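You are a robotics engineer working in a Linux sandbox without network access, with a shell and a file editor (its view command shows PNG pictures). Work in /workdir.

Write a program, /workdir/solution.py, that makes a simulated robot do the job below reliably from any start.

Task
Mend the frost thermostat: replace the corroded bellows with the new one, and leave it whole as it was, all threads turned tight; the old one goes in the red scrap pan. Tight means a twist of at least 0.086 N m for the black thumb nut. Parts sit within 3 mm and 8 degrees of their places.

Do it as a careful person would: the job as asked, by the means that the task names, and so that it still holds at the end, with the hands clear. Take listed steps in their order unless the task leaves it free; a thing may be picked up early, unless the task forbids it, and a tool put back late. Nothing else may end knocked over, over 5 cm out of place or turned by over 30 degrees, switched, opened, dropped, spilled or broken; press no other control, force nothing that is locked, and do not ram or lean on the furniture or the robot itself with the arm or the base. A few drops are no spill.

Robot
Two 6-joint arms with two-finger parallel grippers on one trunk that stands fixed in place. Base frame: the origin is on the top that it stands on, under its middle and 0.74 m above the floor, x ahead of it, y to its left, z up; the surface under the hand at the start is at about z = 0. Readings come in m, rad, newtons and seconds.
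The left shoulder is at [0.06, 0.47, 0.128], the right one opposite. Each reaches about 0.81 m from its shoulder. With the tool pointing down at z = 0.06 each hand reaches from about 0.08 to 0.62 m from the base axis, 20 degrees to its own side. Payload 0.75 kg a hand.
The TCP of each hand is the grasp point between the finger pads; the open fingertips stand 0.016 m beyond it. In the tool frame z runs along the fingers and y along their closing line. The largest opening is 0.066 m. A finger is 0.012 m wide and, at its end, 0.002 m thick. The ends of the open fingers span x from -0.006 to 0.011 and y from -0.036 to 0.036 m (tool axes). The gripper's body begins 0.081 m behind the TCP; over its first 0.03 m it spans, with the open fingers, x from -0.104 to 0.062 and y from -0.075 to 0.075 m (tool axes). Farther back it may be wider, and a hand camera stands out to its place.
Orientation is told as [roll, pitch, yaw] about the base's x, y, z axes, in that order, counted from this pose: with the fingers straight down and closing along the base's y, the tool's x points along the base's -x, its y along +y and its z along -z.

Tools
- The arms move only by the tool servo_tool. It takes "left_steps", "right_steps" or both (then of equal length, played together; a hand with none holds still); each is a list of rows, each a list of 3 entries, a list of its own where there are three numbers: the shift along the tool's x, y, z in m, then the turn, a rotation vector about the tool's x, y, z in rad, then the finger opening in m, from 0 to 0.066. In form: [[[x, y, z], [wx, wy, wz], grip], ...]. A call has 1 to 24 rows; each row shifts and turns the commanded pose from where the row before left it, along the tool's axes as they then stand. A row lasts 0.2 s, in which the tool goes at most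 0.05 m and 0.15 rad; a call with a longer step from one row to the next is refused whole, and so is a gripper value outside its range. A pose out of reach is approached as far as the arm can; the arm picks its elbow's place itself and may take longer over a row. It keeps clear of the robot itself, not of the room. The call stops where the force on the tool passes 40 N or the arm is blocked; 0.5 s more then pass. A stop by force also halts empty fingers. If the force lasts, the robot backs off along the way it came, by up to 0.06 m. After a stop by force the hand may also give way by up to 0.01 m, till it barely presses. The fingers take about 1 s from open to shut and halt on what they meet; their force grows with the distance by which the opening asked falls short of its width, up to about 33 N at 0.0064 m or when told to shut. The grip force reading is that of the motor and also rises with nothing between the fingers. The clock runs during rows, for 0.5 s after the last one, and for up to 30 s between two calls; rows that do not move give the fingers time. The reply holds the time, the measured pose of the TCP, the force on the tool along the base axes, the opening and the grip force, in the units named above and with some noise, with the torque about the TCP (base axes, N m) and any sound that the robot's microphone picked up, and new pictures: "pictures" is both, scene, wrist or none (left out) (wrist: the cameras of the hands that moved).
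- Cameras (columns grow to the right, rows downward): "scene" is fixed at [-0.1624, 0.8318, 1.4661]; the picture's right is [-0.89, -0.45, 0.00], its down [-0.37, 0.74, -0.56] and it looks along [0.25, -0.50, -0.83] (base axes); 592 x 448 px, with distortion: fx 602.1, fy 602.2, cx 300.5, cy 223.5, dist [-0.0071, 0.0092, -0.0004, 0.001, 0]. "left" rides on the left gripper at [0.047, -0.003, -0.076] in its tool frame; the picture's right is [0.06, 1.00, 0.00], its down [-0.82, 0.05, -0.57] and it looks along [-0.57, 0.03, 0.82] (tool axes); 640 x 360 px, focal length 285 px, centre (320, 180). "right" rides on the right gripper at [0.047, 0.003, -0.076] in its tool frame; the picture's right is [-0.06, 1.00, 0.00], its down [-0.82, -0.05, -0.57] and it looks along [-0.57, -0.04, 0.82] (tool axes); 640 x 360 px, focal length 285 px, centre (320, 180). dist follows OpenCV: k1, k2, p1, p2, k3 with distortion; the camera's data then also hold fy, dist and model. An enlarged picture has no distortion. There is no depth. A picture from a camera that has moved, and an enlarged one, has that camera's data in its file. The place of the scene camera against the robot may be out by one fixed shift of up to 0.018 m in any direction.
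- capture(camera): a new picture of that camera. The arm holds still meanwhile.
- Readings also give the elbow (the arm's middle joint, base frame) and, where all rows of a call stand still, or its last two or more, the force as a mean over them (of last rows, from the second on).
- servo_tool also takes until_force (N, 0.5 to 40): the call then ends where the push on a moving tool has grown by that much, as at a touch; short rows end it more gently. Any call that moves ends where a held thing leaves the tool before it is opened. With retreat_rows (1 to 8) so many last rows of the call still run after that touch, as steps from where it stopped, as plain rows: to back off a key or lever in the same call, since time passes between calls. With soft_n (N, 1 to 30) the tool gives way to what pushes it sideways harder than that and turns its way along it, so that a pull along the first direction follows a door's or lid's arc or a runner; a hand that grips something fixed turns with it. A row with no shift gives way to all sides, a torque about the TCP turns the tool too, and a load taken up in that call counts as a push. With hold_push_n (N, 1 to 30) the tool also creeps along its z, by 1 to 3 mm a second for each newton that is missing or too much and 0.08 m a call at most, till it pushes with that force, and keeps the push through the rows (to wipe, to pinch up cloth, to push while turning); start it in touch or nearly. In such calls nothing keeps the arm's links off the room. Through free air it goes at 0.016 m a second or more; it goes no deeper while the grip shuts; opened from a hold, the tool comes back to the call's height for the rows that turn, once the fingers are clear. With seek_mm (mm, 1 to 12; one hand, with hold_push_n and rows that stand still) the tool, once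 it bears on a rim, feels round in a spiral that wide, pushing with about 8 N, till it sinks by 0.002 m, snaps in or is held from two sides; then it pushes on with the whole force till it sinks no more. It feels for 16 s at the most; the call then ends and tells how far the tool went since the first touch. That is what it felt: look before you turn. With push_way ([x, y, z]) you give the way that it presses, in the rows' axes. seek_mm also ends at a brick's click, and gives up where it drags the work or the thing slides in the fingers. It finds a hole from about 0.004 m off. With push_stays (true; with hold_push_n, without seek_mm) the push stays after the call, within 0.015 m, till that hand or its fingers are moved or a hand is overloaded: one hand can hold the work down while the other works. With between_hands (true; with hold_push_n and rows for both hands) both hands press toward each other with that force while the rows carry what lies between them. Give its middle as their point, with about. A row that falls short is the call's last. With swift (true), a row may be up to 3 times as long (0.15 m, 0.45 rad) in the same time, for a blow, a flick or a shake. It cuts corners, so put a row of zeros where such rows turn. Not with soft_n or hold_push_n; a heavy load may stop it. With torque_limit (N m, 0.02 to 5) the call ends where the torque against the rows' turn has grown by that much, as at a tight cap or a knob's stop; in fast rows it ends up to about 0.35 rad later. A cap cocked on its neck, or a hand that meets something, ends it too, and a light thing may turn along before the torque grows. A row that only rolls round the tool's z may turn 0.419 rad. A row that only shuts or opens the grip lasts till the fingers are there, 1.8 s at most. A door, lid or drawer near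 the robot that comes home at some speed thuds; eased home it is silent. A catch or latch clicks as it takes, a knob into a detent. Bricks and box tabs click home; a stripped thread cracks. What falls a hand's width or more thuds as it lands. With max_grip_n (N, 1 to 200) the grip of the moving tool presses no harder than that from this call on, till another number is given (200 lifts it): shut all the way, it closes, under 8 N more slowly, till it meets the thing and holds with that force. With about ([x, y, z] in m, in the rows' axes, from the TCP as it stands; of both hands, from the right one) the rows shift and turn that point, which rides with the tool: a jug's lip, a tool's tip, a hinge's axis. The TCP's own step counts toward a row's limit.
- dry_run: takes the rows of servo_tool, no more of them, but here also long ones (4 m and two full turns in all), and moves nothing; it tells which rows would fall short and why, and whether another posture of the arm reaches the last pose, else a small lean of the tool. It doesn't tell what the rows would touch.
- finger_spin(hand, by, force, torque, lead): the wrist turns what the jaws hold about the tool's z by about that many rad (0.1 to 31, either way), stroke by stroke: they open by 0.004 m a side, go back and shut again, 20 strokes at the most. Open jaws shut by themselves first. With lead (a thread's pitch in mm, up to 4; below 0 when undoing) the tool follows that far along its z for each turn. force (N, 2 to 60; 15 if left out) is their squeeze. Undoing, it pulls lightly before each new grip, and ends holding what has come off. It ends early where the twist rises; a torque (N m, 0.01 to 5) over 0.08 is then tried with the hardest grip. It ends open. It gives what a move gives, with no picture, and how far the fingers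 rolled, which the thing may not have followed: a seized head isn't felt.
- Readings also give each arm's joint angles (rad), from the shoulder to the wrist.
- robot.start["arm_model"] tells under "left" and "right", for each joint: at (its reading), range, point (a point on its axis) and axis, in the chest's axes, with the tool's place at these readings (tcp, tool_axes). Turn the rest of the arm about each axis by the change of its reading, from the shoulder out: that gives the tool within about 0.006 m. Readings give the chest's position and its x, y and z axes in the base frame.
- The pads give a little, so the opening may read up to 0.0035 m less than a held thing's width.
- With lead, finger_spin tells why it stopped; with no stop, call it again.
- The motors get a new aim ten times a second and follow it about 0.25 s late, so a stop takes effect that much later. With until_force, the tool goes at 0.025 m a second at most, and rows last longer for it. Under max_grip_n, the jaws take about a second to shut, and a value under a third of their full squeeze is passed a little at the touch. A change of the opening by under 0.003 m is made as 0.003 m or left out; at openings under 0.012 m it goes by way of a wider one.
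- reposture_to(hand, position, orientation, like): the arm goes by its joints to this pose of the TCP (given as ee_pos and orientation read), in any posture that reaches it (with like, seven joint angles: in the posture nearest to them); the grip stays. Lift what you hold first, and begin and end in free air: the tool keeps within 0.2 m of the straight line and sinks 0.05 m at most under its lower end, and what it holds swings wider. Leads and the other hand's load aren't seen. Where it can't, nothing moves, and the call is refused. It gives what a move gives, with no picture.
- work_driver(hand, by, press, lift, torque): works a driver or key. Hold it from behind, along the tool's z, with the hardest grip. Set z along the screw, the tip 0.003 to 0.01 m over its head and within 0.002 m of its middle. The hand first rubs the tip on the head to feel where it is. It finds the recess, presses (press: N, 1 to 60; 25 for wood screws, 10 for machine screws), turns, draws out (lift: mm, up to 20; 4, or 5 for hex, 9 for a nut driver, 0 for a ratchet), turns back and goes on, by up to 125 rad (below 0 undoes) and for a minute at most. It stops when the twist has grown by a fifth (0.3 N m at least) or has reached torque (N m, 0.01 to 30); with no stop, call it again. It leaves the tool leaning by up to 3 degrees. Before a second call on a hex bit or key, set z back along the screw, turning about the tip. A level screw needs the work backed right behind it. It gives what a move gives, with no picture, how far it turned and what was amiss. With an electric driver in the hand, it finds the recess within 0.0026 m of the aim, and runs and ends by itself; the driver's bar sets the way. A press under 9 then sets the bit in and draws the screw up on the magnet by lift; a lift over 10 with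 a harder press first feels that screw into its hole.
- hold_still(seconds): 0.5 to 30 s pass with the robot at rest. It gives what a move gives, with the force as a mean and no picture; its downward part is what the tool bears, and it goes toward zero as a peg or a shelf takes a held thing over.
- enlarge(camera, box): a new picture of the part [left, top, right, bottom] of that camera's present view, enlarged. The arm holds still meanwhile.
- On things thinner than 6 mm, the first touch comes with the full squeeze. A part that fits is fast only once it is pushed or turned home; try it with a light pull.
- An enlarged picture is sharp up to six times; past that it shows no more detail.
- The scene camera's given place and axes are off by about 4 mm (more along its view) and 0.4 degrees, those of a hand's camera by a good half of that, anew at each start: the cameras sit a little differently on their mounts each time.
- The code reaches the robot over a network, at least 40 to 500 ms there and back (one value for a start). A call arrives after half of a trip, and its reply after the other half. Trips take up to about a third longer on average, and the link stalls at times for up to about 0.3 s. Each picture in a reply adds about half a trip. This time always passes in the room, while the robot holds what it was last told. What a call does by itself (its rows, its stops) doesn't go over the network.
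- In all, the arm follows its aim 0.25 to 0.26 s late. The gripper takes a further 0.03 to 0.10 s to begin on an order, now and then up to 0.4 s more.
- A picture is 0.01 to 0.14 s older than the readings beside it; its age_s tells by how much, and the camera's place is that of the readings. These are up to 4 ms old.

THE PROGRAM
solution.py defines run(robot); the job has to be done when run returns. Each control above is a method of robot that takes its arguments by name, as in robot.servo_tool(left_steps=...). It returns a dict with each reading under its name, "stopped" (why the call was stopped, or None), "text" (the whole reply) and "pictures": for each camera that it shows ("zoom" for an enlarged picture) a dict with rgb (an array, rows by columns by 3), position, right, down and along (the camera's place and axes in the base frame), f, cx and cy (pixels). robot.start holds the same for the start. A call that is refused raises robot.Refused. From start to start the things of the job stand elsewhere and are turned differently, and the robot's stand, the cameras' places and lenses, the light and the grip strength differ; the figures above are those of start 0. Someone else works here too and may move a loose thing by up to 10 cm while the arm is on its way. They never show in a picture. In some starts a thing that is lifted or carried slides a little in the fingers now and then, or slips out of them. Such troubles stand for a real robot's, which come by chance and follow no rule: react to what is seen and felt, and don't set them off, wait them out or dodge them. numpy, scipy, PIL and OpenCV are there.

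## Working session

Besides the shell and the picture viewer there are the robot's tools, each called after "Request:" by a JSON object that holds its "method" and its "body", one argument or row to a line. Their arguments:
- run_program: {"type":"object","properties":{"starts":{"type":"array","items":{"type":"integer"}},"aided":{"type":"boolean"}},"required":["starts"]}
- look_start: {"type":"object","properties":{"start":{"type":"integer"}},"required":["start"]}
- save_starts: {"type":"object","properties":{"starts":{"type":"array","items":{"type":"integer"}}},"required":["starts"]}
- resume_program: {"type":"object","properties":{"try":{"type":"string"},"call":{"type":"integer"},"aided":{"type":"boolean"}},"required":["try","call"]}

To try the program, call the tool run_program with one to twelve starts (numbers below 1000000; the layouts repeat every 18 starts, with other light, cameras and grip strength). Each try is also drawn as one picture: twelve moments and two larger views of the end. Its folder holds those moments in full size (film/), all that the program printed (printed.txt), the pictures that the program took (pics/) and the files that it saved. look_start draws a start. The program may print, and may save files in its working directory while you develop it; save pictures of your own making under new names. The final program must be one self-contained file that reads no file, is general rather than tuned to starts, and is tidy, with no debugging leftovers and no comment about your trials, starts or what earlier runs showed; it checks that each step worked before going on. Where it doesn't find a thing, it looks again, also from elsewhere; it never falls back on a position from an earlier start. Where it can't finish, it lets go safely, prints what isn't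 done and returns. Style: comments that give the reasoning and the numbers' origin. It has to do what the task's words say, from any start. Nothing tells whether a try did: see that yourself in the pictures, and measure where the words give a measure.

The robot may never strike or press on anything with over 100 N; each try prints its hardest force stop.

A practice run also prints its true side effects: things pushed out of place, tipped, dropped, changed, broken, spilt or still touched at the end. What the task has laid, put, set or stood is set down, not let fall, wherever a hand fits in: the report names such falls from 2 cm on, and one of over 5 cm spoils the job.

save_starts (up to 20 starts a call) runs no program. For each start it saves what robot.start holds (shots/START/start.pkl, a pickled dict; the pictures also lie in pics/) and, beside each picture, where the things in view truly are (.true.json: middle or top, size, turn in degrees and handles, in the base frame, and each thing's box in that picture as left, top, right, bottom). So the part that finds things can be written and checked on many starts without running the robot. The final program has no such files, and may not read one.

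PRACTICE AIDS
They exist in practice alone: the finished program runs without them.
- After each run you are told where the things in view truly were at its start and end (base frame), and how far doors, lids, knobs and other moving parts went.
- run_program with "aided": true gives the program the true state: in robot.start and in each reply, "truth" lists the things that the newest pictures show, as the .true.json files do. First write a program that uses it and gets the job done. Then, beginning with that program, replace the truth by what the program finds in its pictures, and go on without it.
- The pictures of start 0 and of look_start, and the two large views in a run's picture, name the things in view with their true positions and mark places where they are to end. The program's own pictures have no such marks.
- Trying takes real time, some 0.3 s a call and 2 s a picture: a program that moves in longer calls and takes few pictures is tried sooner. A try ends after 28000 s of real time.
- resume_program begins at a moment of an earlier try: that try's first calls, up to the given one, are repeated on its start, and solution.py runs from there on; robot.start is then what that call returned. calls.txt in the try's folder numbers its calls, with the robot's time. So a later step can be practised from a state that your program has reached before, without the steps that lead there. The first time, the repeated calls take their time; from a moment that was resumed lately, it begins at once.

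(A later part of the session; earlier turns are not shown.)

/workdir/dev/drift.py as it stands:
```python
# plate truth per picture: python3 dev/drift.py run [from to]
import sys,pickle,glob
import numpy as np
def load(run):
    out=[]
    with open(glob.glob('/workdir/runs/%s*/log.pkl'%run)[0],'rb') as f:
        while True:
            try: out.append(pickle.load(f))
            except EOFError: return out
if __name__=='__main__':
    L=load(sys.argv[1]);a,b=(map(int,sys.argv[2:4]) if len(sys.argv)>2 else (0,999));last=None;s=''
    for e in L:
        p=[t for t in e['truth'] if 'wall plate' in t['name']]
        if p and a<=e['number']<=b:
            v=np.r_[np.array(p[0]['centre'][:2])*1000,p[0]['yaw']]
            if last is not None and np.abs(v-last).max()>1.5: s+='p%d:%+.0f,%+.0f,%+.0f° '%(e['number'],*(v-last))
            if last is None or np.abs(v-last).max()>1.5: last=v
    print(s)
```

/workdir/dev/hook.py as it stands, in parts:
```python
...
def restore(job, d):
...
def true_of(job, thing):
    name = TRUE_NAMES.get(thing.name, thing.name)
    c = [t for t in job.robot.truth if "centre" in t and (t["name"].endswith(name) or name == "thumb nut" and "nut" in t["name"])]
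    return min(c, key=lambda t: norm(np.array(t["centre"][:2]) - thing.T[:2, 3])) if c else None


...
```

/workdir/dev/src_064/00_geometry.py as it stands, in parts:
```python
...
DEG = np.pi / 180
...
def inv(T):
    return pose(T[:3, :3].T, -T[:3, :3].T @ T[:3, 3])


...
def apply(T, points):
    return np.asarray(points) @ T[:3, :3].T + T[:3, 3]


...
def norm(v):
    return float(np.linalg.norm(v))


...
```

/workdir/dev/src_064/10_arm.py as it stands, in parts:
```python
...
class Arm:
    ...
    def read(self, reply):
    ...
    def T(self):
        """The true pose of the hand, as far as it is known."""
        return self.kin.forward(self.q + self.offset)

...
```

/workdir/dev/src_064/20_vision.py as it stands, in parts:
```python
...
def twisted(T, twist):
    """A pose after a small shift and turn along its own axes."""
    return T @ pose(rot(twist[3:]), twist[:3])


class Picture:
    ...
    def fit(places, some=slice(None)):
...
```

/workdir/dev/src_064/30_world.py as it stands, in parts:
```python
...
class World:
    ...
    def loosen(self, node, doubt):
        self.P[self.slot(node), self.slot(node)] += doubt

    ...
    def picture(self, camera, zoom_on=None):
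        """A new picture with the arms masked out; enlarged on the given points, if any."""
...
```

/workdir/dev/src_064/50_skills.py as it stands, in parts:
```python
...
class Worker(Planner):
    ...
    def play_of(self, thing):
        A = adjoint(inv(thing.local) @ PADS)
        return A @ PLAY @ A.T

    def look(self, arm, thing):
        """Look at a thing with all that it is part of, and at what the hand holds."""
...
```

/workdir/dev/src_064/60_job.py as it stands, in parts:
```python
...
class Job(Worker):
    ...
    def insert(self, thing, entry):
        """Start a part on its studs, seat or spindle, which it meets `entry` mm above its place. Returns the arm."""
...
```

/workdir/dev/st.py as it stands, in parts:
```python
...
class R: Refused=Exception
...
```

View /tmp/m.jpg

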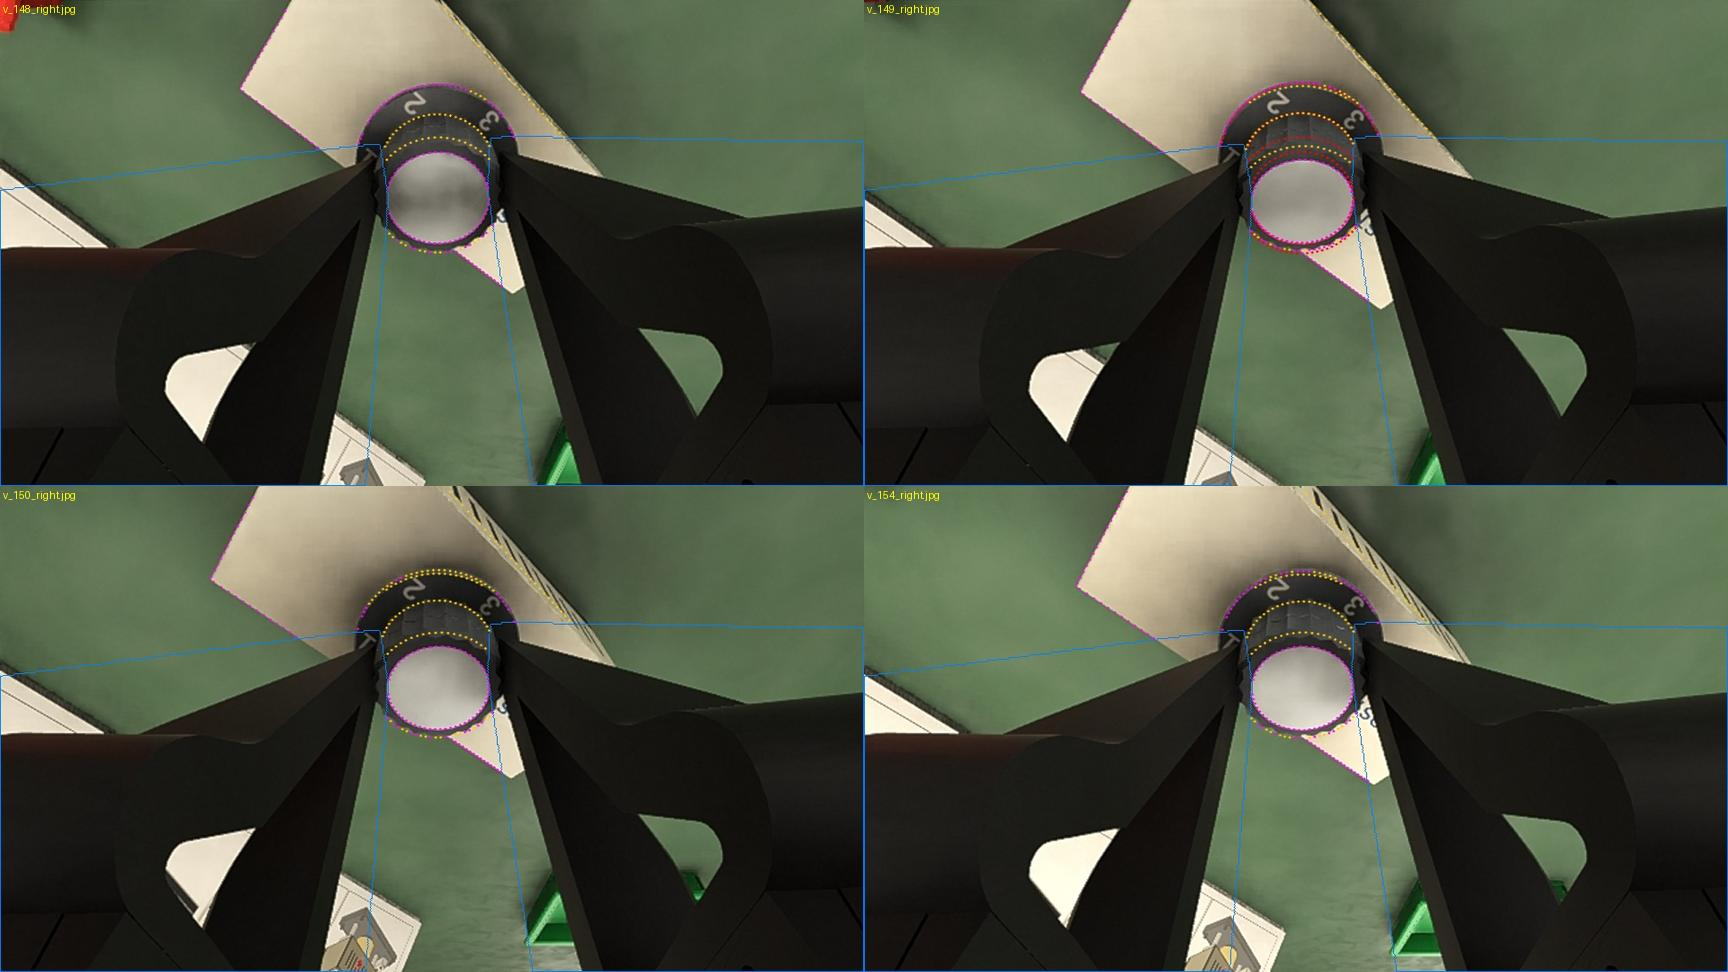

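```bash
cd /workdir; for r in runs/063_start* runs/064_start*; do echo "== $r"; awk '/^STEP/{s=$2} /insert |press [0-9]+ .*snap|TROUBLE/{print s, $0}' $r/dev.txt | cut -c1-110 | awk '$1>=9' | head -24; done
```

```text
== runs/063_start206
9    insert 0.1,-0.0,3.3 -0.03,-0.38,-0.09 F 3.6,-4.4,4.8
10    TROUBLE the bridge is not where it was
10    insert 0.2,0.1,9.4 -0.17,0.05,-0.07 F 3.2,-4.1,4.3
11    insert 0.0,0.0,4.1 0.26,-0.24,0.19 F 1.4,-4.3,4.8
12    insert -0.2,0.0,2.8 0.07,-0.13,-0.02 F 3.3,5.7,10.1
14    insert -0.7,-0.2,5.9 -0.10,0.14,0.08 F 1.9,2.7,4.0
14    press 26 -0.54 -1.7,2.4,25.2 heard: snap
15    insert 0.1,0.8,8.5 0.22,0.07,0.12 F 5.2,-7.6,13.3
15    insert -0.1,1.0,8.2 0.44,-0.09,-0.15 F 6.0,-9.5,17.3
15    insert 1.0,0.8,8.6 0.56,-0.28,-0.02 F 5.8,-9.0,16.3
15    insert 1.2,0.6,8.4 0.25,-0.20,-0.17 F 6.0,-9.6,17.1
15    insert -0.5,0.2,8.3 0.32,-0.05,-0.04 F 2.3,-4.9,13.2
15    insert 1.7,-1.0,8.4 0.06,-0.29,0.02 F 2.6,-5.3,12.6
15    insert -0.0,2.3,4.8 0.11,0.03,0.01 F 3.3,-4.8,5.3
15    press 16 -2.8 6.2,-10.0,24.0 heard: snap
== runs/063_start207
9    insert 0.1,-0.7,1.8 -0.30,-0.10,0.06 F 0.4,2.4,7.0
10    TROUBLE the bridge is not where it was
10    insert 0.8,0.3,9.4 -0.14,-0.04,0.19 F 0.0,1.4,3.8
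11    insert 1.0,-0.1,3.6 0.09,-0.33,0.11 F -0.1,0.2,12.9
12    insert 0.3,-0.3,3.6 -0.05,-0.09,-0.49 F 0.4,2.0,10.7
14    insert -0.8,0.2,6.3 -0.26,0.36,0.04 F 0.3,-6.3,4.0
14    press 26 -0.17 3.8,-11.4,31.5 heard: snap
15    insert 1.7,-1.4,9.0 0.2,-0.0,-1.1 F 0.4,2.0,20.0
15    insert 0.5,0.4,2.8 0.38,0.27,0.19 F 1.8,1.5,5.0
15    press 11 -1.5 -0.6,1.5,18.3 heard: snap
== runs/063_start208
9    insert 0.2,-0.5,1.5 -0.23,-0.05,-0.17 F 0.7,-3.7,4.2
10    insert 0.2,-0.2,9.3 0.03,-0.35,-0.05 F -0.7,-2.6,4.5
11    insert 0.1,1.0,3.3 0.10,-0.20,0.06 F -0.7,-2.2,9.6
12    insert 0.8,-0.9,3.7 0.09,-0.30,-0.02 F 0.7,3.4,4.6
14    insert -0.9,-0.4,5.4 -0.08,-0.05,0.14 F -0.4,2.8,4.1
14    press 21 0.70 1.8,9.8,24.7 heard: snap
15    insert 0.8,0.0,2.4 0.05,-0.19,0.08 F 1.7,-3.4,5.7
15    press 21 -1.4 0.8,-0.8,20.8 heard: snap
== runs/063_start209
9    insert 0.6,0.6,2.1 -0.39,-0.32,0.06 F 2.2,-5.4,4.8
10    insert 0.4,0.1,8.6 -0.09,0.12,0.03 F 1.4,1.9,4.6
11    insert 0.5,-0.1,3.3 -0.09,-0.09,0.12 F 1.6,2.6,9.1
12    TROUBLE the thumb nut is not where it was
12    TROUBLE the thumb nut is not where it was
12    insert 0.4,0.9,2.6 -0.05,-0.05,0.20 F 0.1,0.7,10.2
14    insert -1.4,0.3,5.1 -0.09,0.05,-0.03 F 0.1,0.4,6.1
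14    press 16 0.10 -3.3,-4.3,17.7 heard: snap
15    insert -0.5,-0.3,2.5 0.03,-0.05,0.09 F 0.3,1.6,3.8
15    press 26 -0.71 2.7,3.1,26.7 heard: snap
== runs/063_start210
9    insert -0.2,-0.9,1.7 -0.17,0.08,0.11 F 0.4,-2.8,4.2
10    insert 0.0,0.5,9.4 -0.05,-0.08,-0.07 F 1.3,-3.6,4.4
11    insert 0.1,1.1,5.7 0.62,-0.27,0.13 F 1.0,-4.9,10.8
12    insert 0.5,-0.8,3.5 0.03,-0.01,0.25 F 0.3,0.5,12.1
14    insert -0.0,0.1,5.4 0.24,0.21,-0.31 F 0.4,-1.1,5.2
14    press 11 0.24 1.2,-2.7,16.7 heard: snap
15    insert -0.4,-0.2,8.6 0.13,0.50,-0.05 F 1.4,4.8,18.2
15    insert -0.2,0.3,5.5 0.07,0.34,-0.07 F 1.6,2.0,4.0
15    press 16 -1.2 -1.7,-5.8,14.4 heard: snap
== runs/063_start212
9    insert 0.7,-0.0,4.2 0.17,-0.14,0.00 F 0.0,-1.5,8.8
10    insert -0.2,0.4,8.9 0.12,-0.13,-0.06 F 0.1,-3.4,4.1
11    insert 1.3,0.2,2.3 -0.04,-0.42,-0.41 F 0.3,-2.0,8.1
12    insert 0.7,0.9,2.6 0.01,-0.20,-0.11 F 1.8,-3.3,7.7
14    insert 0.5,0.2,5.5 0.29,0.05,-0.05 F 1.3,-2.8,3.3
15    insert 0.2,0.9,2.8 0.3,-0.2,-1.1 F 1.3,-1.4,4.9
15    press 16 -1.8 2.9,-2.9,22.3 heard: snap
== runs/063_start215
9    insert -0.0,0.3,1.0 0.13,-0.03,-0.03 F 1.4,3.8,4.0
10    insert 0.1,-0.6,9.0 -0.09,-0.13,0.07 F 0.3,3.3,4.0
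11    insert 0.3,0.2,5.7 0.09,-0.22,0.06 F -0.4,3.3,5.1
12    TROUBLE the thumb nut is not where it was
12    TROUBLE the thumb nut is not where it was
12    TROUBLE the thumb nut is not where it was
12    TROUBLE the thumb nut is not where it was
12    TROUBLE the thumb nut is not where it was
12    TROUBLE the thumb nut is not where it was
12    TROUBLE the thumb nut is not where it was
12    TROUBLE the thumb nut is not where it was
== runs/063_start218
9    insert 0.5,-2.6,4.8 -0.36,-0.14,0.09 F 4.4,-6.4,11.6
10    insert -0.5,-0.4,10.9 -0.04,-0.07,0.01 F 0.2,-0.6,4.4
11    insert 0.7,0.1,3.1 0.03,-0.25,0.10 F 2.1,-1.8,9.1
12    TROUBLE the thumb nut is not where it was
12    insert -0.3,-0.2,6.4 -0.04,0.06,0.06 F 2.5,-2.6,5.1
12    insert 0.7,-0.3,5.3 -0.32,-0.24,0.11 F 3.1,-4.4,6.5
14    insert 1.2,-0.3,5.6 -0.14,0.11,-0.09 F 1.2,-2.1,4.3
14    press 26 -0.59 0.0,1.4,24.0 heard: snap
15    insert -0.3,-1.0,2.7 0.02,-0.21,0.15 F 2.0,-3.1,4.5
15    press 26 -1.9 0.7,-2.8,29.9 heard: snap
== runs/064_start306
9    insert -0.0,0.1,3.8 0.22,-0.08,-0.32 F -1.0,-1.5,6.3
10    insert -0.2,-0.3,8.6 -0.12,-0.02,0.17 F 0.6,2.8,3.9
11    insert 0.2,0.2,3.3 0.13,-0.48,0.18 F -0.2,3.2,8.4
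12    insert 0.7,0.6,6.9 0.19,-0.07,-0.16 F -0.5,2.3,14.9
12    insert -0.5,0.8,3.6 0.21,-0.38,0.29 F 0.4,3.2,12.0
14    insert 0.4,0.5,7.5 -0.0,-1.3,0.3 F 0.1,-3.3,4.0
14    press 11 0.65 1.1,-9.1,15.8 heard: snap
15    insert -0.4,1.4,0.9 0.13,-0.12,0.46 F 1.7,-2.9,5.0
15    press 21 -3.0 2.4,-16.1,26.1 heard: snap
== runs/064_start307
9    insert -0.7,-1.5,1.8 -0.34,0.35,-0.09 F 2.8,1.0,8.3
10    insert -0.4,0.8,9.3 0.21,0.05,-0.10 F 2.6,2.4,4.7
11    insert 0.4,0.3,3.7 0.00,-0.25,-0.24 F 2.0,5.6,16.7
12    insert 0.6,-1.5,6.5 -0.17,-0.50,0.28 F 1.9,2.2,19.3
12    insert -0.2,-0.6,6.2 -0.11,-0.29,-0.16 F 2.3,0.9,20.9
12    insert 1.6,0.2,3.1 0.06,0.00,0.08 F 2.2,2.0,8.2
14    insert 0.3,-0.7,3.6 -0.05,0.29,0.02 F 0.8,2.7,3.3
14    press 11 0.29 -3.0,-2.5,12.8 heard: snap
15    insert 0.4,0.3,1.7 -0.01,-0.20,0.03 F 1.6,2.0,5.0
15    press 16 -1.4 -0.2,1.8,23.6 heard: snap
== runs/064_start309
== runs/064_start311
9    insert -0.7,-1.0,2.4 -0.01,-0.24,-0.21 F 2.3,-4.4,3.6
10    insert 0.3,-0.1,9.8 -0.22,0.05,0.10 F 0.2,1.4,3.2
11    insert 0.7,0.6,3.7 0.30,-0.21,0.09 F 2.1,-4.1,6.2
11    TROUBLE the thermostat is not where it was
12    insert 0.8,-0.2,3.7 0.06,-0.48,-0.07 F 3.5,7.7,14.3
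14    insert -0.2,-1.4,7.1 -0.26,0.10,0.26 F 2.4,2.2,4.0
14    press 31 -1.5 3.2,8.3,25.1 heard: snap
15    insert -0.6,0.5,9.2 0.07,0.84,-0.09 F 5.2,7.0,17.6
15    insert -1.6,0.8,9.0 0.15,0.65,-0.97 F 5.6,8.4,16.5
15    insert 1.1,-1.7,5.6 -0.07,0.08,0.18 F 2.2,4.0,4.4
15    press 21 -1.0 2.7,5.8,25.5 heard: snap
== runs/064_start312
9    insert 0.1,0.4,2.3 0.31,0.04,-0.07 F 1.2,4.2,4.5
10    insert 0.7,0.3,12.3 -0.24,-0.31,0.00 F 0.3,4.5,5.4
11    insert -0.2,-0.5,4.8 0.02,-0.03,0.14 F -0.5,2.1,12.6
12    insert 1.2,0.5,4.2 0.19,-0.39,-0.15 F 1.2,-2.8,4.5
14    TROUBLE the cover is not where it was
14    insert -0.8,0.3,5.1 -0.19,0.40,0.08 F 1.4,-4.4,3.9
14    press 21 0.91 2.7,-6.9,25.8 heard: snap
15    insert 0.2,0.0,1.9 0.06,-0.13,-0.14 F 0.6,4.0,5.8
15    press 26 -0.78 1.0,7.0,28.6 heard: snap
== runs/064_start317
9    insert 0.18,0.83,0.82 -0.03,-0.05,-0.02 F 2.8,-8.0,3.9
10    insert 0.3,0.0,9.5 0.01,0.16,-0.06 F 0.6,0.4,4.4
11    insert 0.1,0.3,5.2 0.02,-0.23,0.04 F 0.2,-1.0,4.8
12    insert 0.4,-0.1,2.9 -0.04,-0.31,-0.23 F 0.7,0.2,10.4
14    insert -0.2,-0.4,6.6 -0.12,-0.15,-0.10 F 1.0,1.3,4.4
14    press 16 0.11 1.8,1.2,18.9 heard: snap
15    insert -0.7,0.0,2.6 0.09,-0.10,0.01 F 2.4,1.7,3.6
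15    press 16 -0.76 4.6,5.9,23.9 heard: snap
== runs/064_start319
9    insert 4.6,1.0,5.2 0.4,-1.4,-0.0 F 1.6,-7.9,8.6
9    insert 1.0,0.2,3.8 0.13,-0.48,0.16 F 2.5,-8.4,7.2
10    insert -1.0,2.0,14.7 0.01,0.13,-0.02 F 3.1,3.5,16.8
10    insert -1.3,1.3,14.2 -0.24,0.10,0.33 F 1.4,2.2,16.9
10    insert 0.2,0.2,10.3 -0.44,-0.11,-0.10 F 1.6,1.7,5.2
11    insert -0.2,-0.4,4.2 0.32,-0.04,-0.13 F 2.7,6.0,13.8
12    insert 0.2,-1.2,6.2 -0.08,-0.07,-0.09 F 2.2,1.7,18.3
12    insert 0.5,0.4,3.0 -0.23,-0.02,0.30 F 1.8,2.5,10.9
14    insert -0.0,-0.3,5.6 0.34,0.13,0.03 F 1.1,1.9,5.1
14    press 21 0.34 6.0,9.6,29.5 heard: snap
15    insert -0.3,0.4,2.5 -0.39,-0.17,0.15 F 1.7,1.9,4.6
15    press 16 -0.98 4.1,2.9,22.8 heard: snap
== runs/064_start321
9    insert -0.2,-0.9,4.9 -0.28,0.09,0.14 F 0.3,1.8,7.1
10    insert -0.4,0.2,8.6 0.42,0.07,0.16 F 1.6,1.3,5.5
11    insert 0.9,-0.1,5.4 0.01,-0.31,0.27 F 1.3,3.9,14.4
12    insert 0.7,0.1,3.1 0.01,-0.19,0.22 F 1.7,-0.2,13.4
14    insert -0.5,0.7,5.7 -0.03,0.32,0.08 F 0.7,1.7,6.7
15    insert -1.1,-1.4,7.0 -0.46,0.74,-0.25 F 0.3,2.1,17.5
15    insert -1.1,-0.0,7.4 0.03,0.30,0.06 F 1.9,2.2,12.8
15    insert -0.8,-0.4,7.5 -0.06,0.78,-0.41 F 0.4,0.4,13.7
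15    insert -1.4,-0.1,7.6 -0.41,0.69,0.05 F 1.5,2.7,17.2
15    insert -1.1,-0.4,7.7 -0.11,0.79,0.02 F -0.5,-1.2,11.1
15    insert -1.1,0.0,7.3 -0.29,0.48,-0.01 F -0.1,2.5,16.3
15    insert -1.3,0.5,7.6 -0.51,0.74,0.16 F 1.3,4.9,18.4
15    insert 0.5,-1.9,7.7 -0.14,0.50,0.24 F -0.9,-2.7,9.7
15    insert 0.2,-0.8,7.6 -0.5,0.7,1.1 F 0.5,4.5,18.8
15    TROUBLE the knob does not go on
15    insert -0.2,-0.0,9.0 -0.33,0.45,0.29 F 1.3,3.1,20.6
15    insert -0.6,0.2,8.8 -0.22,0.26,-0.10 F 1.2,3.1,21.3
15    insert -0.4,-1.1,9.1 -0.3,0.4,1.1 F 1.3,3.7,20.2
15    insert 0.4,0.0,9.3 -0.07,0.15,-0.07 F 3.1,4.1,18.8
15    insert -1.8,-0.7,8.9 -0.19,0.68,0.01 F 2.7,4.5,20.8
15    insert 0.8,-1.1,9.3 -0.42,0.37,0.49 F 1.3,2.1,20.3
15    insert 0.3,1.4,9.0 -0.10,0.50,0.33 F 2.9,3.3,19.2
15    insert -0.7,-1.1,9.1 -0.18,0.36,-0.03 F 2.2,4.1,19.0
15    insert 2.3,1.0,9.0 -0.03,0.14,0.25 F 1.7,-0.2,20.5
== runs/064_start322
9    insert 0.7,0.1,2.6 -0.50,-0.30,-0.11 F 1.6,-4.2,5.3
10    insert 0.1,-0.5,9.5 -0.27,0.16,-0.29 F 1.3,3.0,5.8
11    insert 0.7,0.5,3.7 0.02,-0.40,0.06 F 2.7,6.2,12.9
12    insert 0.5,-0.3,3.2 0.05,0.02,0.21 F 0.9,2.0,13.2
14    insert -0.7,0.3,5.2 0.27,0.03,-0.24 F 1.5,2.2,3.3
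14    press 16 -0.24 5.0,4.3,22.3 heard: snap
15    insert -0.9,1.0,8.0 -4.8,-5.0,-0.1 F 2.8,5.1,17.4
15    insert -0.7,0.9,7.5 0.50,0.68,0.07 F 1.3,2.9,18.6
15    insert -0.6,-0.0,7.2 0.46,0.48,-0.03 F 0.2,-0.1,16.5
15    insert -0.2,1.2,6.9 0.29,0.42,-0.27 F 1.4,3.7,18.5
15    insert -1.4,0.7,7.0 0.33,0.32,-0.14 F 1.4,4.8,17.8
15    insert -0.3,-0.1,6.6 0.26,0.38,0.02 F 1.7,3.6,16.4
15    TROUBLE the knob does not snap home
15    TROUBLE the thermostat is not where it was
15    TROUBLE the thermostat is not where it was
15    TROUBLE the thermostat is not where it was
15    TROUBLE the thermostat is not where it was
15    TROUBLE the thermostat is not where it was
15    TROUBLE the thermostat is not where it was
15    TROUBLE the thermostat is not where it was
== runs/064_start323
9    insert 0.2,0.0,1.1 0.07,0.29,-0.27 F 1.2,4.1,5.9
10    insert -0.4,0.2,10.2 0.17,0.01,0.03 F 0.7,-3.2,4.8
11    insert 0.4,0.2,6.0 0.12,0.06,0.11 F 1.8,4.4,13.2
12    insert 0.5,-0.2,3.6 -0.35,-0.34,0.84 F -0.6,6.0,12.8
14    insert -0.2,-0.9,6.9 -0.39,-0.10,-0.18 F -0.2,3.7,4.0
14    press 45 -2.3 -1.4,-4.3,36.6 heard: snap
15    insert -0.7,0.8,3.9 0.34,0.13,0.06 F -0.3,-3.1,5.3
15    press 21 -1.7 -1.4,8.0,18.4 heard: snap
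```

```bash
cd /workdir; cat dev/st.py; cat dev/sub.py; ls dev; ls runs | tail -30
```

```text
# offline: job = state(run, mark or picture number)
import pickle,sys,glob
sys.path.insert(0,'/workdir/dev')
exec(''.join(open(f).read() for f in sorted(glob.glob('/workdir/src/*.py'))))
exec(open('/workdir/dev/hook.py').read().split('_picture, _observe')[0])
from drift import load
class R: Refused=Exception
def state(run,mark=None,pic=None):
    d=glob.glob('/workdir/runs/%s*'%run)[0]
    r=R();r.start=pickle.load(open(d+'/start.pkl','rb'));job=Job(r)
    if pic is None: restore(job,pickle.load(open(d+'/state_%s.pkl'%mark,'rb')));return job
    e=[e for e in load(run) if e['number']==pic][0];restore(job,e['state'])
    data=dict(e['data']);data['rgb']=cv2.imdecode(data['rgb'],1)
    class Cam:
        def capture(s,camera): return dict(pictures={camera:data})
        def enlarge(s,camera,box): return dict(pictures={'zoom':data})
    r.capture=Cam().capture;r.enlarge=Cam().enlarge;r.truth=e['truth']
    cam=job.scene if e['camera']=='scene' else [a.camera for a in job.arms if a.name==e['camera']][0]
    return job,job.picture(cam)
import glob
def sub(f, a, b, n=1):
    path=glob.glob('/workdir/src/%s*.py'%f)[0]
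    s=open(path).read(); assert s.count(a)>=1, (path,a)
    assert n==0 or s.count(a)==1, ('many',path,a)
    open(path,'w').write(s.replace(a,b))
def between(f, a, b, new):
    path=glob.glob('/workdir/src/%s*.py'%f)[0]
    s=open(path).read(); assert s.count(a)==1,(s.count(a),a); i=s.index(a); j=s.index(b,i+1) if b else len(s)
    open(path,'w').write(s[:i]+new+s[j:])
b.sh
brief.sh
bundle.py
cal.pkl
cal.py
cal2.py
cal3.py
cal4.py
crop.py
dial1.py
dial2.py
dims.py
drift.py
drop.py
e1.py
e10.py
e11.py
e12.py
e13.py
e14.py
e15.py
e16.py
e17.py
e18.py
e19.py
e2.py
e20.py
e3.py
e4.py
e5.py
e6.py
e7.py
e8.py
e9.py
f1.py
fliptest.py
h.py
holdtest.py
holdtest2.py
hook.py
i1.py
i2.py
i3.py
i4.py
i5.py
kall.sh
kin.py
kin_extra.py
lay.py
lib.py
lift1.py
loctest.py
m0.py
mk.sh
mkstate.py
mont.py
nt.py
nutlog.py
plot.py
r1.py
r2.py
replay.py
s1.py
shares.py
show.sh
src_052
src_053
src_054
src_059
src_060
src_062
src_063
src_064
src_old
src_pre_ctx8
st.py
stress.py
sub.py
sv.py
sv2.py
t1.py
t2.py
t3.py
tones.py
v0.py
v1.py
why.py
x0.py
x1.py
057_start1
058_start1
059_start110
059_start119
059_start122
060_start122
061_start122
062_start200
062_start202
062_start204
062_start205
063_start206
063_start207
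063_start208
063_start209
063_start210
063_start212
063_start215
063_start218
064_start306
064_start307
064_start309
064_start311
064_start312
064_start317
064_start319
064_start321
064_start322
064_start323
065_start309
```

```bash
cd /workdir; cat dev/drift.py | head -30; cat > dev/inserr.py <<'E'
# error of (held part - plate) against the truth, in the hand's level axes, after re-running look offline
exec(open('/workdir/dev/st.py').read())
import builtins
which=sys.argv[1]; runs=sys.argv[2:]
print=lambda *a,**k:None
for run in runs:
    L=load(run); out=[]
    d=glob.glob('/workdir/runs/%s*'%run)[0]
    r=R();r.start=pickle.load(open(d+'/start.pkl','rb'));job=Job(r)
    thing={'knob':job.knob,'cover':job.cover,'bridge':job.bridge,'new':job.new,'nut0':job.nuts[0],'nut1':job.nuts[1]}[which]
    for e in L[len(L)//2:]:
        restore(job,e['state'])
        if thing.parent not in job.arms or e['camera']!=thing.parent.name: continue
        off=(inv(job.plate.T@thing.home)@thing.T)[:3,3]
        if norm(off[:2])>0.006: continue
        data=dict(e['data']);data['rgb']=cv2.imdecode(data['rgb'],1)
        r.capture=lambda camera:dict(pictures={camera:data}); r.truth=e['truth']
        arm=thing.parent
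        try: job.look(arm,job.plate)
        except Trouble: pass
        t,p=true_of(job,thing),true_of(job,job.plate)
        if t is None or p is None: continue
        mid=np.array([0,0,(thing.skin[:,2].min()+thing.skin[:,2].max())/2])
        est=apply(thing.T,mid)-job.plate.T[:3,3]; tru=np.array(t['centre'])-np.r_[p['centre'][:2],0]
        az=arm.camera.T[:3,2]*[1,1,0];az/=norm(az)
        err=(est-tru)*1000
        out.append("%.1f,%.1f,%.1f"%(err@az,err@np.cross([0,0,1],az),err[2]))
        tilt=np.arccos(-arm.T[2,2])/DEG*np.sign(arm.T[:3,2]@az)
    builtins.print(run,"tilt %.0f"%tilt if out else '',' | '.join(out[:9]))
E
export OMP_NUM_THREADS=1; python3 dev/inserr.py knob $(ls runs | grep -E "^06[234]")
```

```text
# plate truth per picture: python3 dev/drift.py run [from to]
import sys,pickle,glob
import numpy as np
def load(run):
    out=[]
    with open(glob.glob('/workdir/runs/%s*/log.pkl'%run)[0],'rb') as f:
        while True:
            try: out.append(pickle.load(f))
            except EOFError: return out
if __name__=='__main__':
    L=load(sys.argv[1]);a,b=(map(int,sys.argv[2:4]) if len(sys.argv)>2 else (0,999));last=None;s=''
    for e in L:
        p=[t for t in e['truth'] if 'wall plate' in t['name']]
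        if p and a<=e['number']<=b:
            v=np.r_[np.array(p[0]['centre'][:2])*1000,p[0]['yaw']]
            if last is not None and np.abs(v-last).max()>1.5: s+='p%d:%+.0f,%+.0f,%+.0f° '%(e['number'],*(v-last))
            if last is None or np.abs(v-last).max()>1.5: last=v
    print(s)
062_start200  
062_start202 tilt 6 -0.2,-0.8,-0.2 | 0.2,-0.2,-0.8 | 0.7,-0.0,-1.5 | 1.8,-0.4,-1.4 | 2.1,0.1,-1.1
062_start204 tilt -0 -1.0,-0.4,-0.2 | -1.0,0.1,-0.8 | -1.0,0.0,-1.1 | 0.3,0.2,-0.5
062_start205 tilt 12 1.7,-0.1,-2.0 | 1.9,-0.3,-1.2 | 3.2,0.0,-1.7
063_start206 tilt 8 2.2,0.3,-1.0 | 1.9,0.2,-2.1 | 1.9,-0.0,-1.9 | 2.1,0.2,-2.2 | 1.4,-0.0,-1.8 | 2.6,-0.7,-2.1 | 1.7,-0.3,-2.2 | 2.9,-0.4,-2.0 | 1.2,0.2,-1.6
063_start207 tilt 1 -0.1,-0.5,-0.4 | 0.2,-0.1,-0.4 | 1.0,-0.4,-0.5 | 1.2,-0.2,-0.6
063_start208 tilt -1 -0.6,0.1,-1.1 | 0.3,0.0,-0.9
063_start209 tilt 0 0.2,-0.1,-0.5 | 0.2,0.3,-0.0
063_start210 tilt 0 0.2,-0.2,-0.5 | -0.3,0.4,0.1 | 0.2,-0.0,0.1
063_start212 tilt -3 0.9,0.3,-1.1 | 0.9,0.1,-0.6
063_start215  
063_start218 tilt 0 0.1,-0.8,-0.3 | 0.2,-1.0,-0.9 | 0.2,-0.6,-1.7
064_start306 tilt -4 1.2,1.2,-1.6 | -0.1,1.3,-2.7
064_start307 tilt -3 0.3,-0.7,-0.4 | -0.2,-1.2,-1.0 | 0.1,0.3,-0.7
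064_start309  
064_start311 tilt -1 0.8,1.0,-0.2 | -0.2,0.3,-0.3 | -0.3,-0.1,-0.5 | -0.6,-0.1,-0.9
064_start312 tilt -1 0.1,0.7,-0.2 | 0.2,0.3,-1.0 | 0.5,0.3,-0.5
064_start317 tilt -0 0.1,0.1,0.2 | -0.2,0.4,-0.0 | -0.1,0.5,-0.9
064_start319 tilt -0 -0.4,0.4,-0.8 | 0.8,0.8,0.1
064_start321 tilt -5 2.8,-0.2,-3.1 | 2.8,0.4,-3.5 | 2.2,-0.3,-3.1 | 2.5,-0.4,-3.0 | 3.2,-0.8,-2.9 | 2.9,-0.5,-2.8 | 3.5,-0.1,-3.2 | 2.9,-0.1,-2.9 | 2.9,-0.2,-2.8
064_start322 tilt 6 -0.1,0.3,-0.7 | 0.2,-0.6,-1.6 | 1.5,-0.4,-2.0 | 0.9,-1.3,-2.3 | 2.0,-0.3,-2.6 | 2.0,-1.2,-2.5 | 2.1,-1.3,-2.9
064_start323 tilt 0 0.8,0.1,0.1 | 1.4,0.4,-0.2 | 0.4,0.1,-0.6
```

```bash
cd /workdir; cat > /tmp/b.py <<'E'
exec(open('/workdir/dev/st.py').read())
import builtins
print=lambda *a,**k:None
for run in sys.argv[1:]:
    L=load(run); out=[]
    d=glob.glob('/workdir/runs/%s*'%run)[0]
    r=R();r.start=pickle.load(open(d+'/start.pkl','rb'));job=Job(r)
    thing=job.knob; n=0
    for e in L[len(L)//2:]:
        restore(job,e['state'])
        if thing.parent not in job.arms or e['camera']!=thing.parent.name: continue
        data=dict(e['data']);data['rgb']=cv2.imdecode(data['rgb'],1)
        r.capture=lambda camera:dict(pictures={camera:data}); r.truth=e['truth']
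        arm=thing.parent
        p=job.picture(arm.camera)
        before=inv(arm.camera.T)@thing.T
        s0=job.fit(p,[thing],0.8).share
        job.loosen(thing,40*job.play_of(thing))
        f=job.fit(p,[thing],0.8)
        after=twisted(before,f.twist)
        t=true_of(job,thing)
        out.append("p%d %.2f>%.2f dd%.1f ez%.1f"%(e['number'],s0,f.share,(norm(after[:3,3])-norm(before[:3,3]))*1000,(apply(thing.T,[0,0,.0095])[2]-t['centre'][2])*1000))
        n+=1
        if n>5: break
    builtins.print(run,' | '.join(out))
E
export OMP_NUM_THREADS=1; python3 /tmp/b.py 064_start321 064_start322 063_start206 062_start205 064_start306 064_start317 063_start210; awk '/^STEP 15/,0' runs/064_start321/dev.txt | grep -v "rank\|come_down" | cut -c1-130 | head -40
```

```text
064_start321 p158 0.71>0.72 dd-0.5 ez0.7 | p159 0.48>0.68 dd4.4 ez0.8 | p160 0.59>0.62 dd-0.1 ez-3.0 | p161 0.64>0.65 dd-0.3 ez-4.0 | p162 0.63>0.64 dd0.1 ez-3.3 | p163 0.66>0.68 dd0.1 ez-3.1
064_start322 p146 0.80>0.84 dd0.7 ez-0.4 | p147 0.82>0.91 dd0.8 ez0.3 | p148 0.81>0.84 dd0.4 ez-0.2 | p149 0.49>0.80 dd-0.5 ez-0.9 | p150 0.65>0.83 dd1.6 ez-1.0 | p151 0.62>0.85 dd1.5 ez-1.6
063_start206 p149 0.85>0.87 dd-0.1 ez1.0 | p150 0.55>0.75 dd3.3 ez1.1 | p151 0.75>0.74 dd-0.1 ez-2.1 | p152 0.75>0.76 dd0.0 ez-2.1 | p153 0.76>0.73 dd0.0 ez-2.4 | p154 0.75>0.74 dd-0.0 ez-2.0
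062_start205 p164 0.93>0.91 dd-0.4 ez0.4 | p165 0.29>0.69 dd4.9 ez3.1 | p166 0.69>0.74 dd-0.0 ez-1.2 | p167 0.80>0.82 dd0.4 ez-1.6
064_start306 p158 0.82>0.86 dd0.3 ez0.5 | p159 0.78>0.83 dd1.0 ez0.0 | p160 0.58>0.80 dd1.8 ez-0.3 | p161 0.77>0.84 dd0.3 ez-1.9
064_start317 p147 0.83>0.83 dd0.1 ez0.5 | p148 0.72>0.85 dd1.4 ez0.7 | p149 0.76>0.86 dd0.9 ez0.1 | p150 0.77>0.87 dd0.8 ez-0.6
063_start210 p158 0.88>0.87 dd0.0 ez0.7 | p159 0.72>0.77 dd0.9 ez-0.6 | p160 0.64>0.85 dd1.8 ez-0.2 | p161 0.61>0.82 dd1.4 ez0.4 | p162 0.63>0.81 dd1.2 ez0.3
STEP 15 put the knob back real 2387
  p157 c680 r knob 0.84 n=192 d=5.2,-1.6,0.5 0.2 e -8,-1,0 -3
   dial 3 0.89 -0.17 2070
   hover 1.1,-5.0,0.0 -0.3,0.7,2.8 0.20,-0.95,-0.65,-0.01,0.29,0.42
   shut knob 0.0309
  p158 c688 r knob 0.71 n=189 d=0.5,-0.0,-0.0 0.3 e -8,-1,1 0
   dial 0 0.89 -0.11 1335
  p159 c691 r knob FAIL 0.52 n=188 d=0.0,-0.0,0.0 0.0 e -8,-1,1 1
  p159 c691 r knob 0.64 n=185 d=-3.7,0.2,-3.4 3.0 e -5,1,-2 1
  p159 c691 r thermo 0.96 n=159 d=-0.2,-0.3,0.3 0.0 e -8,-1,0 -0
   dial 0 0.48 -0.17 1258
  p160 c695 r knob FAIL 0.59 n=185 d=0.0,-0.0,0.0 0.0 e -5,0,-2 0
  p160 c695 r knob 0.62 n=189 d=0.1,0.0,0.1 0.1 e -5,0,-1 0
  p160 c695 r thermo 0.97 n=60 d=-0.2,-0.4,0.1 0.1 e -8,-1,0 0
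   dial -1 0.48 -0.13 1262
  p161 c701 r knob 0.64 n=183 d=-0.1,-0.0,0.3 0.4 e -6,1,-2 -1
  p161 c701 r thermo 0.97 n=60 d=0.2,0.1,-0.3 0.1 e -8,-1,0 0
   dial 0 0.43 -0.11 1253
   insert -1.1,-1.4,7.0 -0.46,0.74,-0.25 F 0.3,2.1,17.5
  p162 c707 r knob 0.63 n=181 d=0.0,-0.0,0.1 0.2 e -6,-0,-2 -1
  p162 c707 r thermo 0.97 n=61 d=0.1,-0.1,-0.1 0.0 e -8,-1,0 0
   dial 0 0.43 -0.12 1244
   insert -1.1,-0.0,7.4 0.03,0.30,0.06 F 1.9,2.2,12.8
  p163 c711 r knob 0.64 n=182 d=0.0,-0.0,0.1 0.2 e -5,-0,-1 -0
  p163 c711 r thermo 0.97 n=60 d=-0.1,0.0,-0.0 0.0 e -8,-1,0 0
   dial 1 0.41 -0.16 1244
   insert -0.8,-0.4,7.5 -0.06,0.78,-0.41 F 0.4,0.4,13.7
  p164 c716 r knob 0.65 n=182 d=0.0,-0.0,0.1 0.1 e -6,0,-1 -1
  p164 c716 r thermo 0.97 n=62 d=-0.0,-0.3,-0.0 0.0 e -9,-1,0 0
   dial 0 0.40 -0.12 1243
   insert -1.4,-0.1,7.6 -0.41,0.69,0.05 F 1.5,2.7,17.2
  p165 c721 r knob 0.66 n=182 d=0.0,-0.0,0.1 0.1 e -6,0,-1 -1
  p165 c721 r thermo 0.97 n=61 d=-0.2,-0.0,0.0 0.0 e -9,-1,0 0
   dial 1 0.40 -0.16 1241
   insert -1.1,-0.4,7.7 -0.11,0.79,0.02 F -0.5,-1.2,11.1
  p166 c728 r knob 0.63 n=182 d=0.0,-0.0,-0.0 0.0 e -6,1,-2 -1
  p166 c728 r thermo 0.97 n=61 d=-0.6,-0.4,0.1 0.1 e -8,-2,0 0
   dial 0 0.43 -0.13 1243
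   insert -1.1,0.0,7.3 -0.29,0.48,-0.01 F -0.1,2.5,16.3
  p167 c734 r knob 0.66 n=182 d=0.0,-0.0,0.1 0.1 e -6,1,-1 -1
```

```bash
cd /workdir; cat > /tmp/c.py <<'E'
import cv2,numpy as np,sys
ims=[]
for f in sys.argv[1:]:
    im=cv2.imread(f); c=im[60:340,330:640]; c=cv2.resize(c,None,fx=1.8,fy=1.8,interpolation=cv2.INTER_CUBIC); cv2.putText(c,f[5:],(5,15),0,.5,(0,255,255)); ims.append(c)
while len(ims)%3: ims.append(0*ims[0])
cv2.imwrite('/tmp/m.jpg',np.vstack([np.hstack(ims[i:i+3]) for i in range(0,len(ims),3)]))
E
python3 /tmp/c.py runs/064_start321/v_15[89]_right.jpg runs/064_start321/v_160_right.jpg runs/063_start206/v_149* runs/063_start206/v_15[01]*
```

```text
(no output)
```

View /tmp/m.jpg

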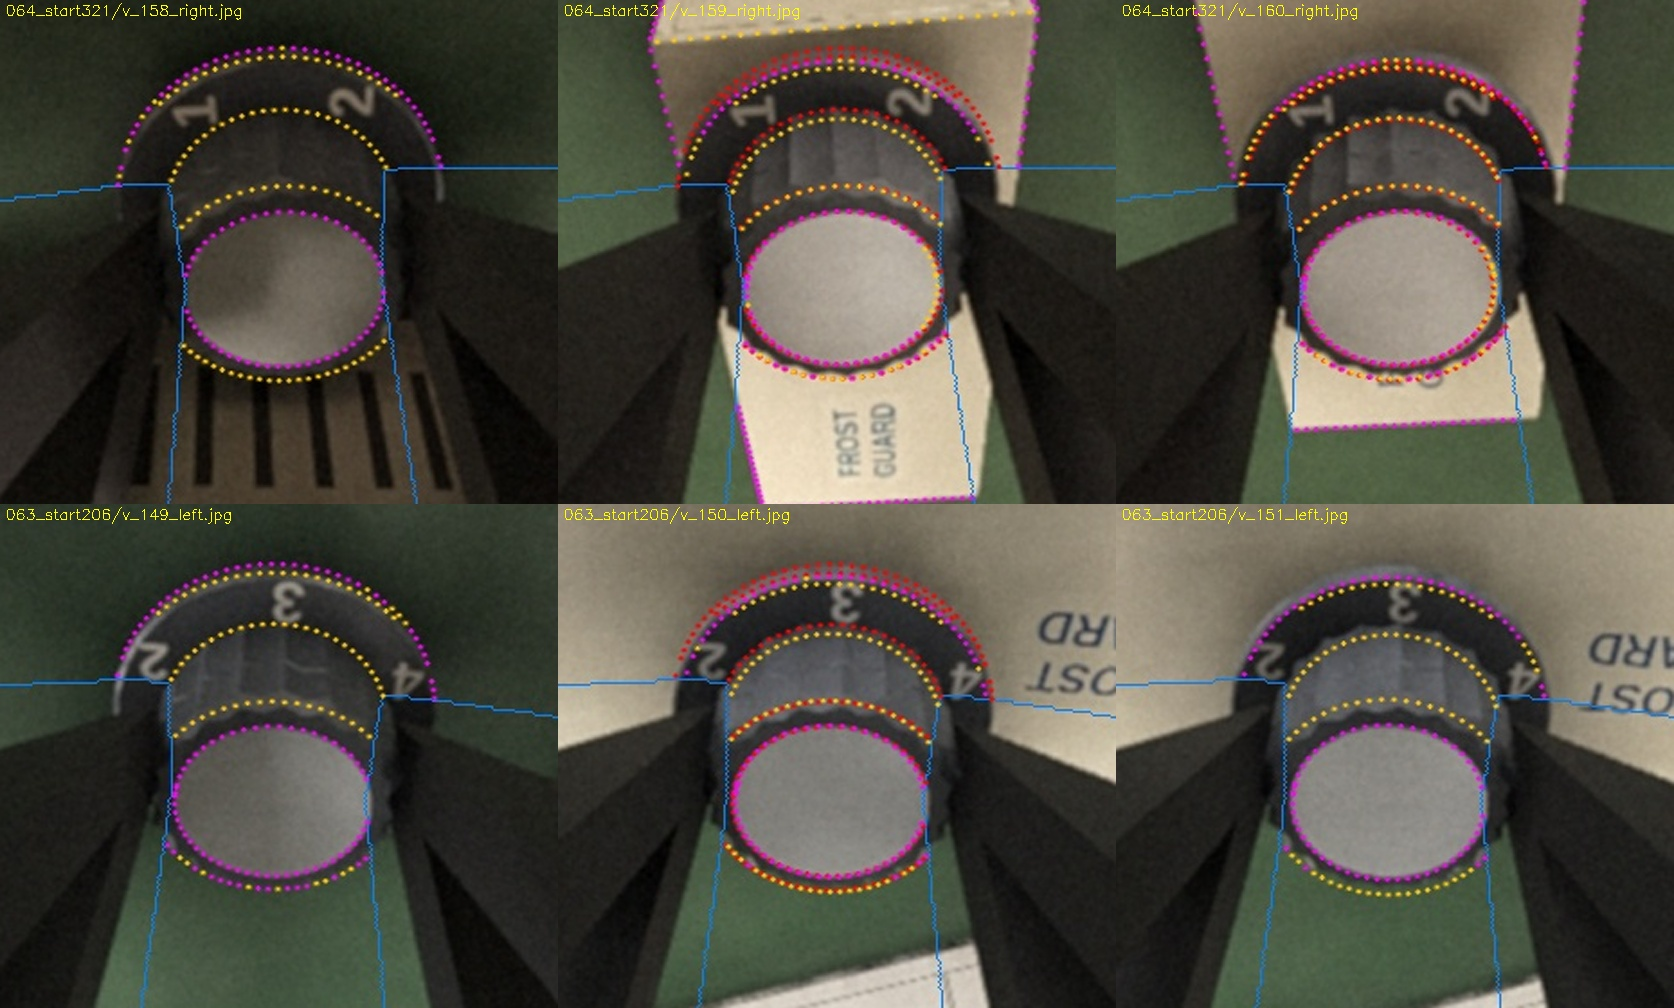

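```bash
cd /workdir; cat > /tmp/d.py <<'E'
import sys; sys.path.insert(0,'/workdir/dev')
from drift import load
import cv2,numpy as np
ims=[]
for spec in sys.argv[1:]:
    run,n=spec.split(':'); e=[e for e in load(run) if e['number']==int(n)][0]
    im=cv2.imdecode(e['data']['rgb'],1)[...,::-1]
    im=(255*(im/255.)**0.6).astype(np.uint8)
    c=cv2.resize(im[45:215,235:415],None,fx=3.4,fy=3.4,interpolation=cv2.INTER_CUBIC); cv2.putText(c,spec,(5,15),0,.5,(0,255,255)); ims.append(c)
while len(ims)%3: ims.append(0*ims[0])
cv2.imwrite('/tmp/m.jpg',np.vstack([np.hstack(ims[i:i+3]) for i in range(0,len(ims),3)]))
E
python3 /tmp/d.py 064_start321:158 064_start321:159 064_start321:161 064_start317:147 064_start317:148 064_start317:150
```

```text
(no output)
```

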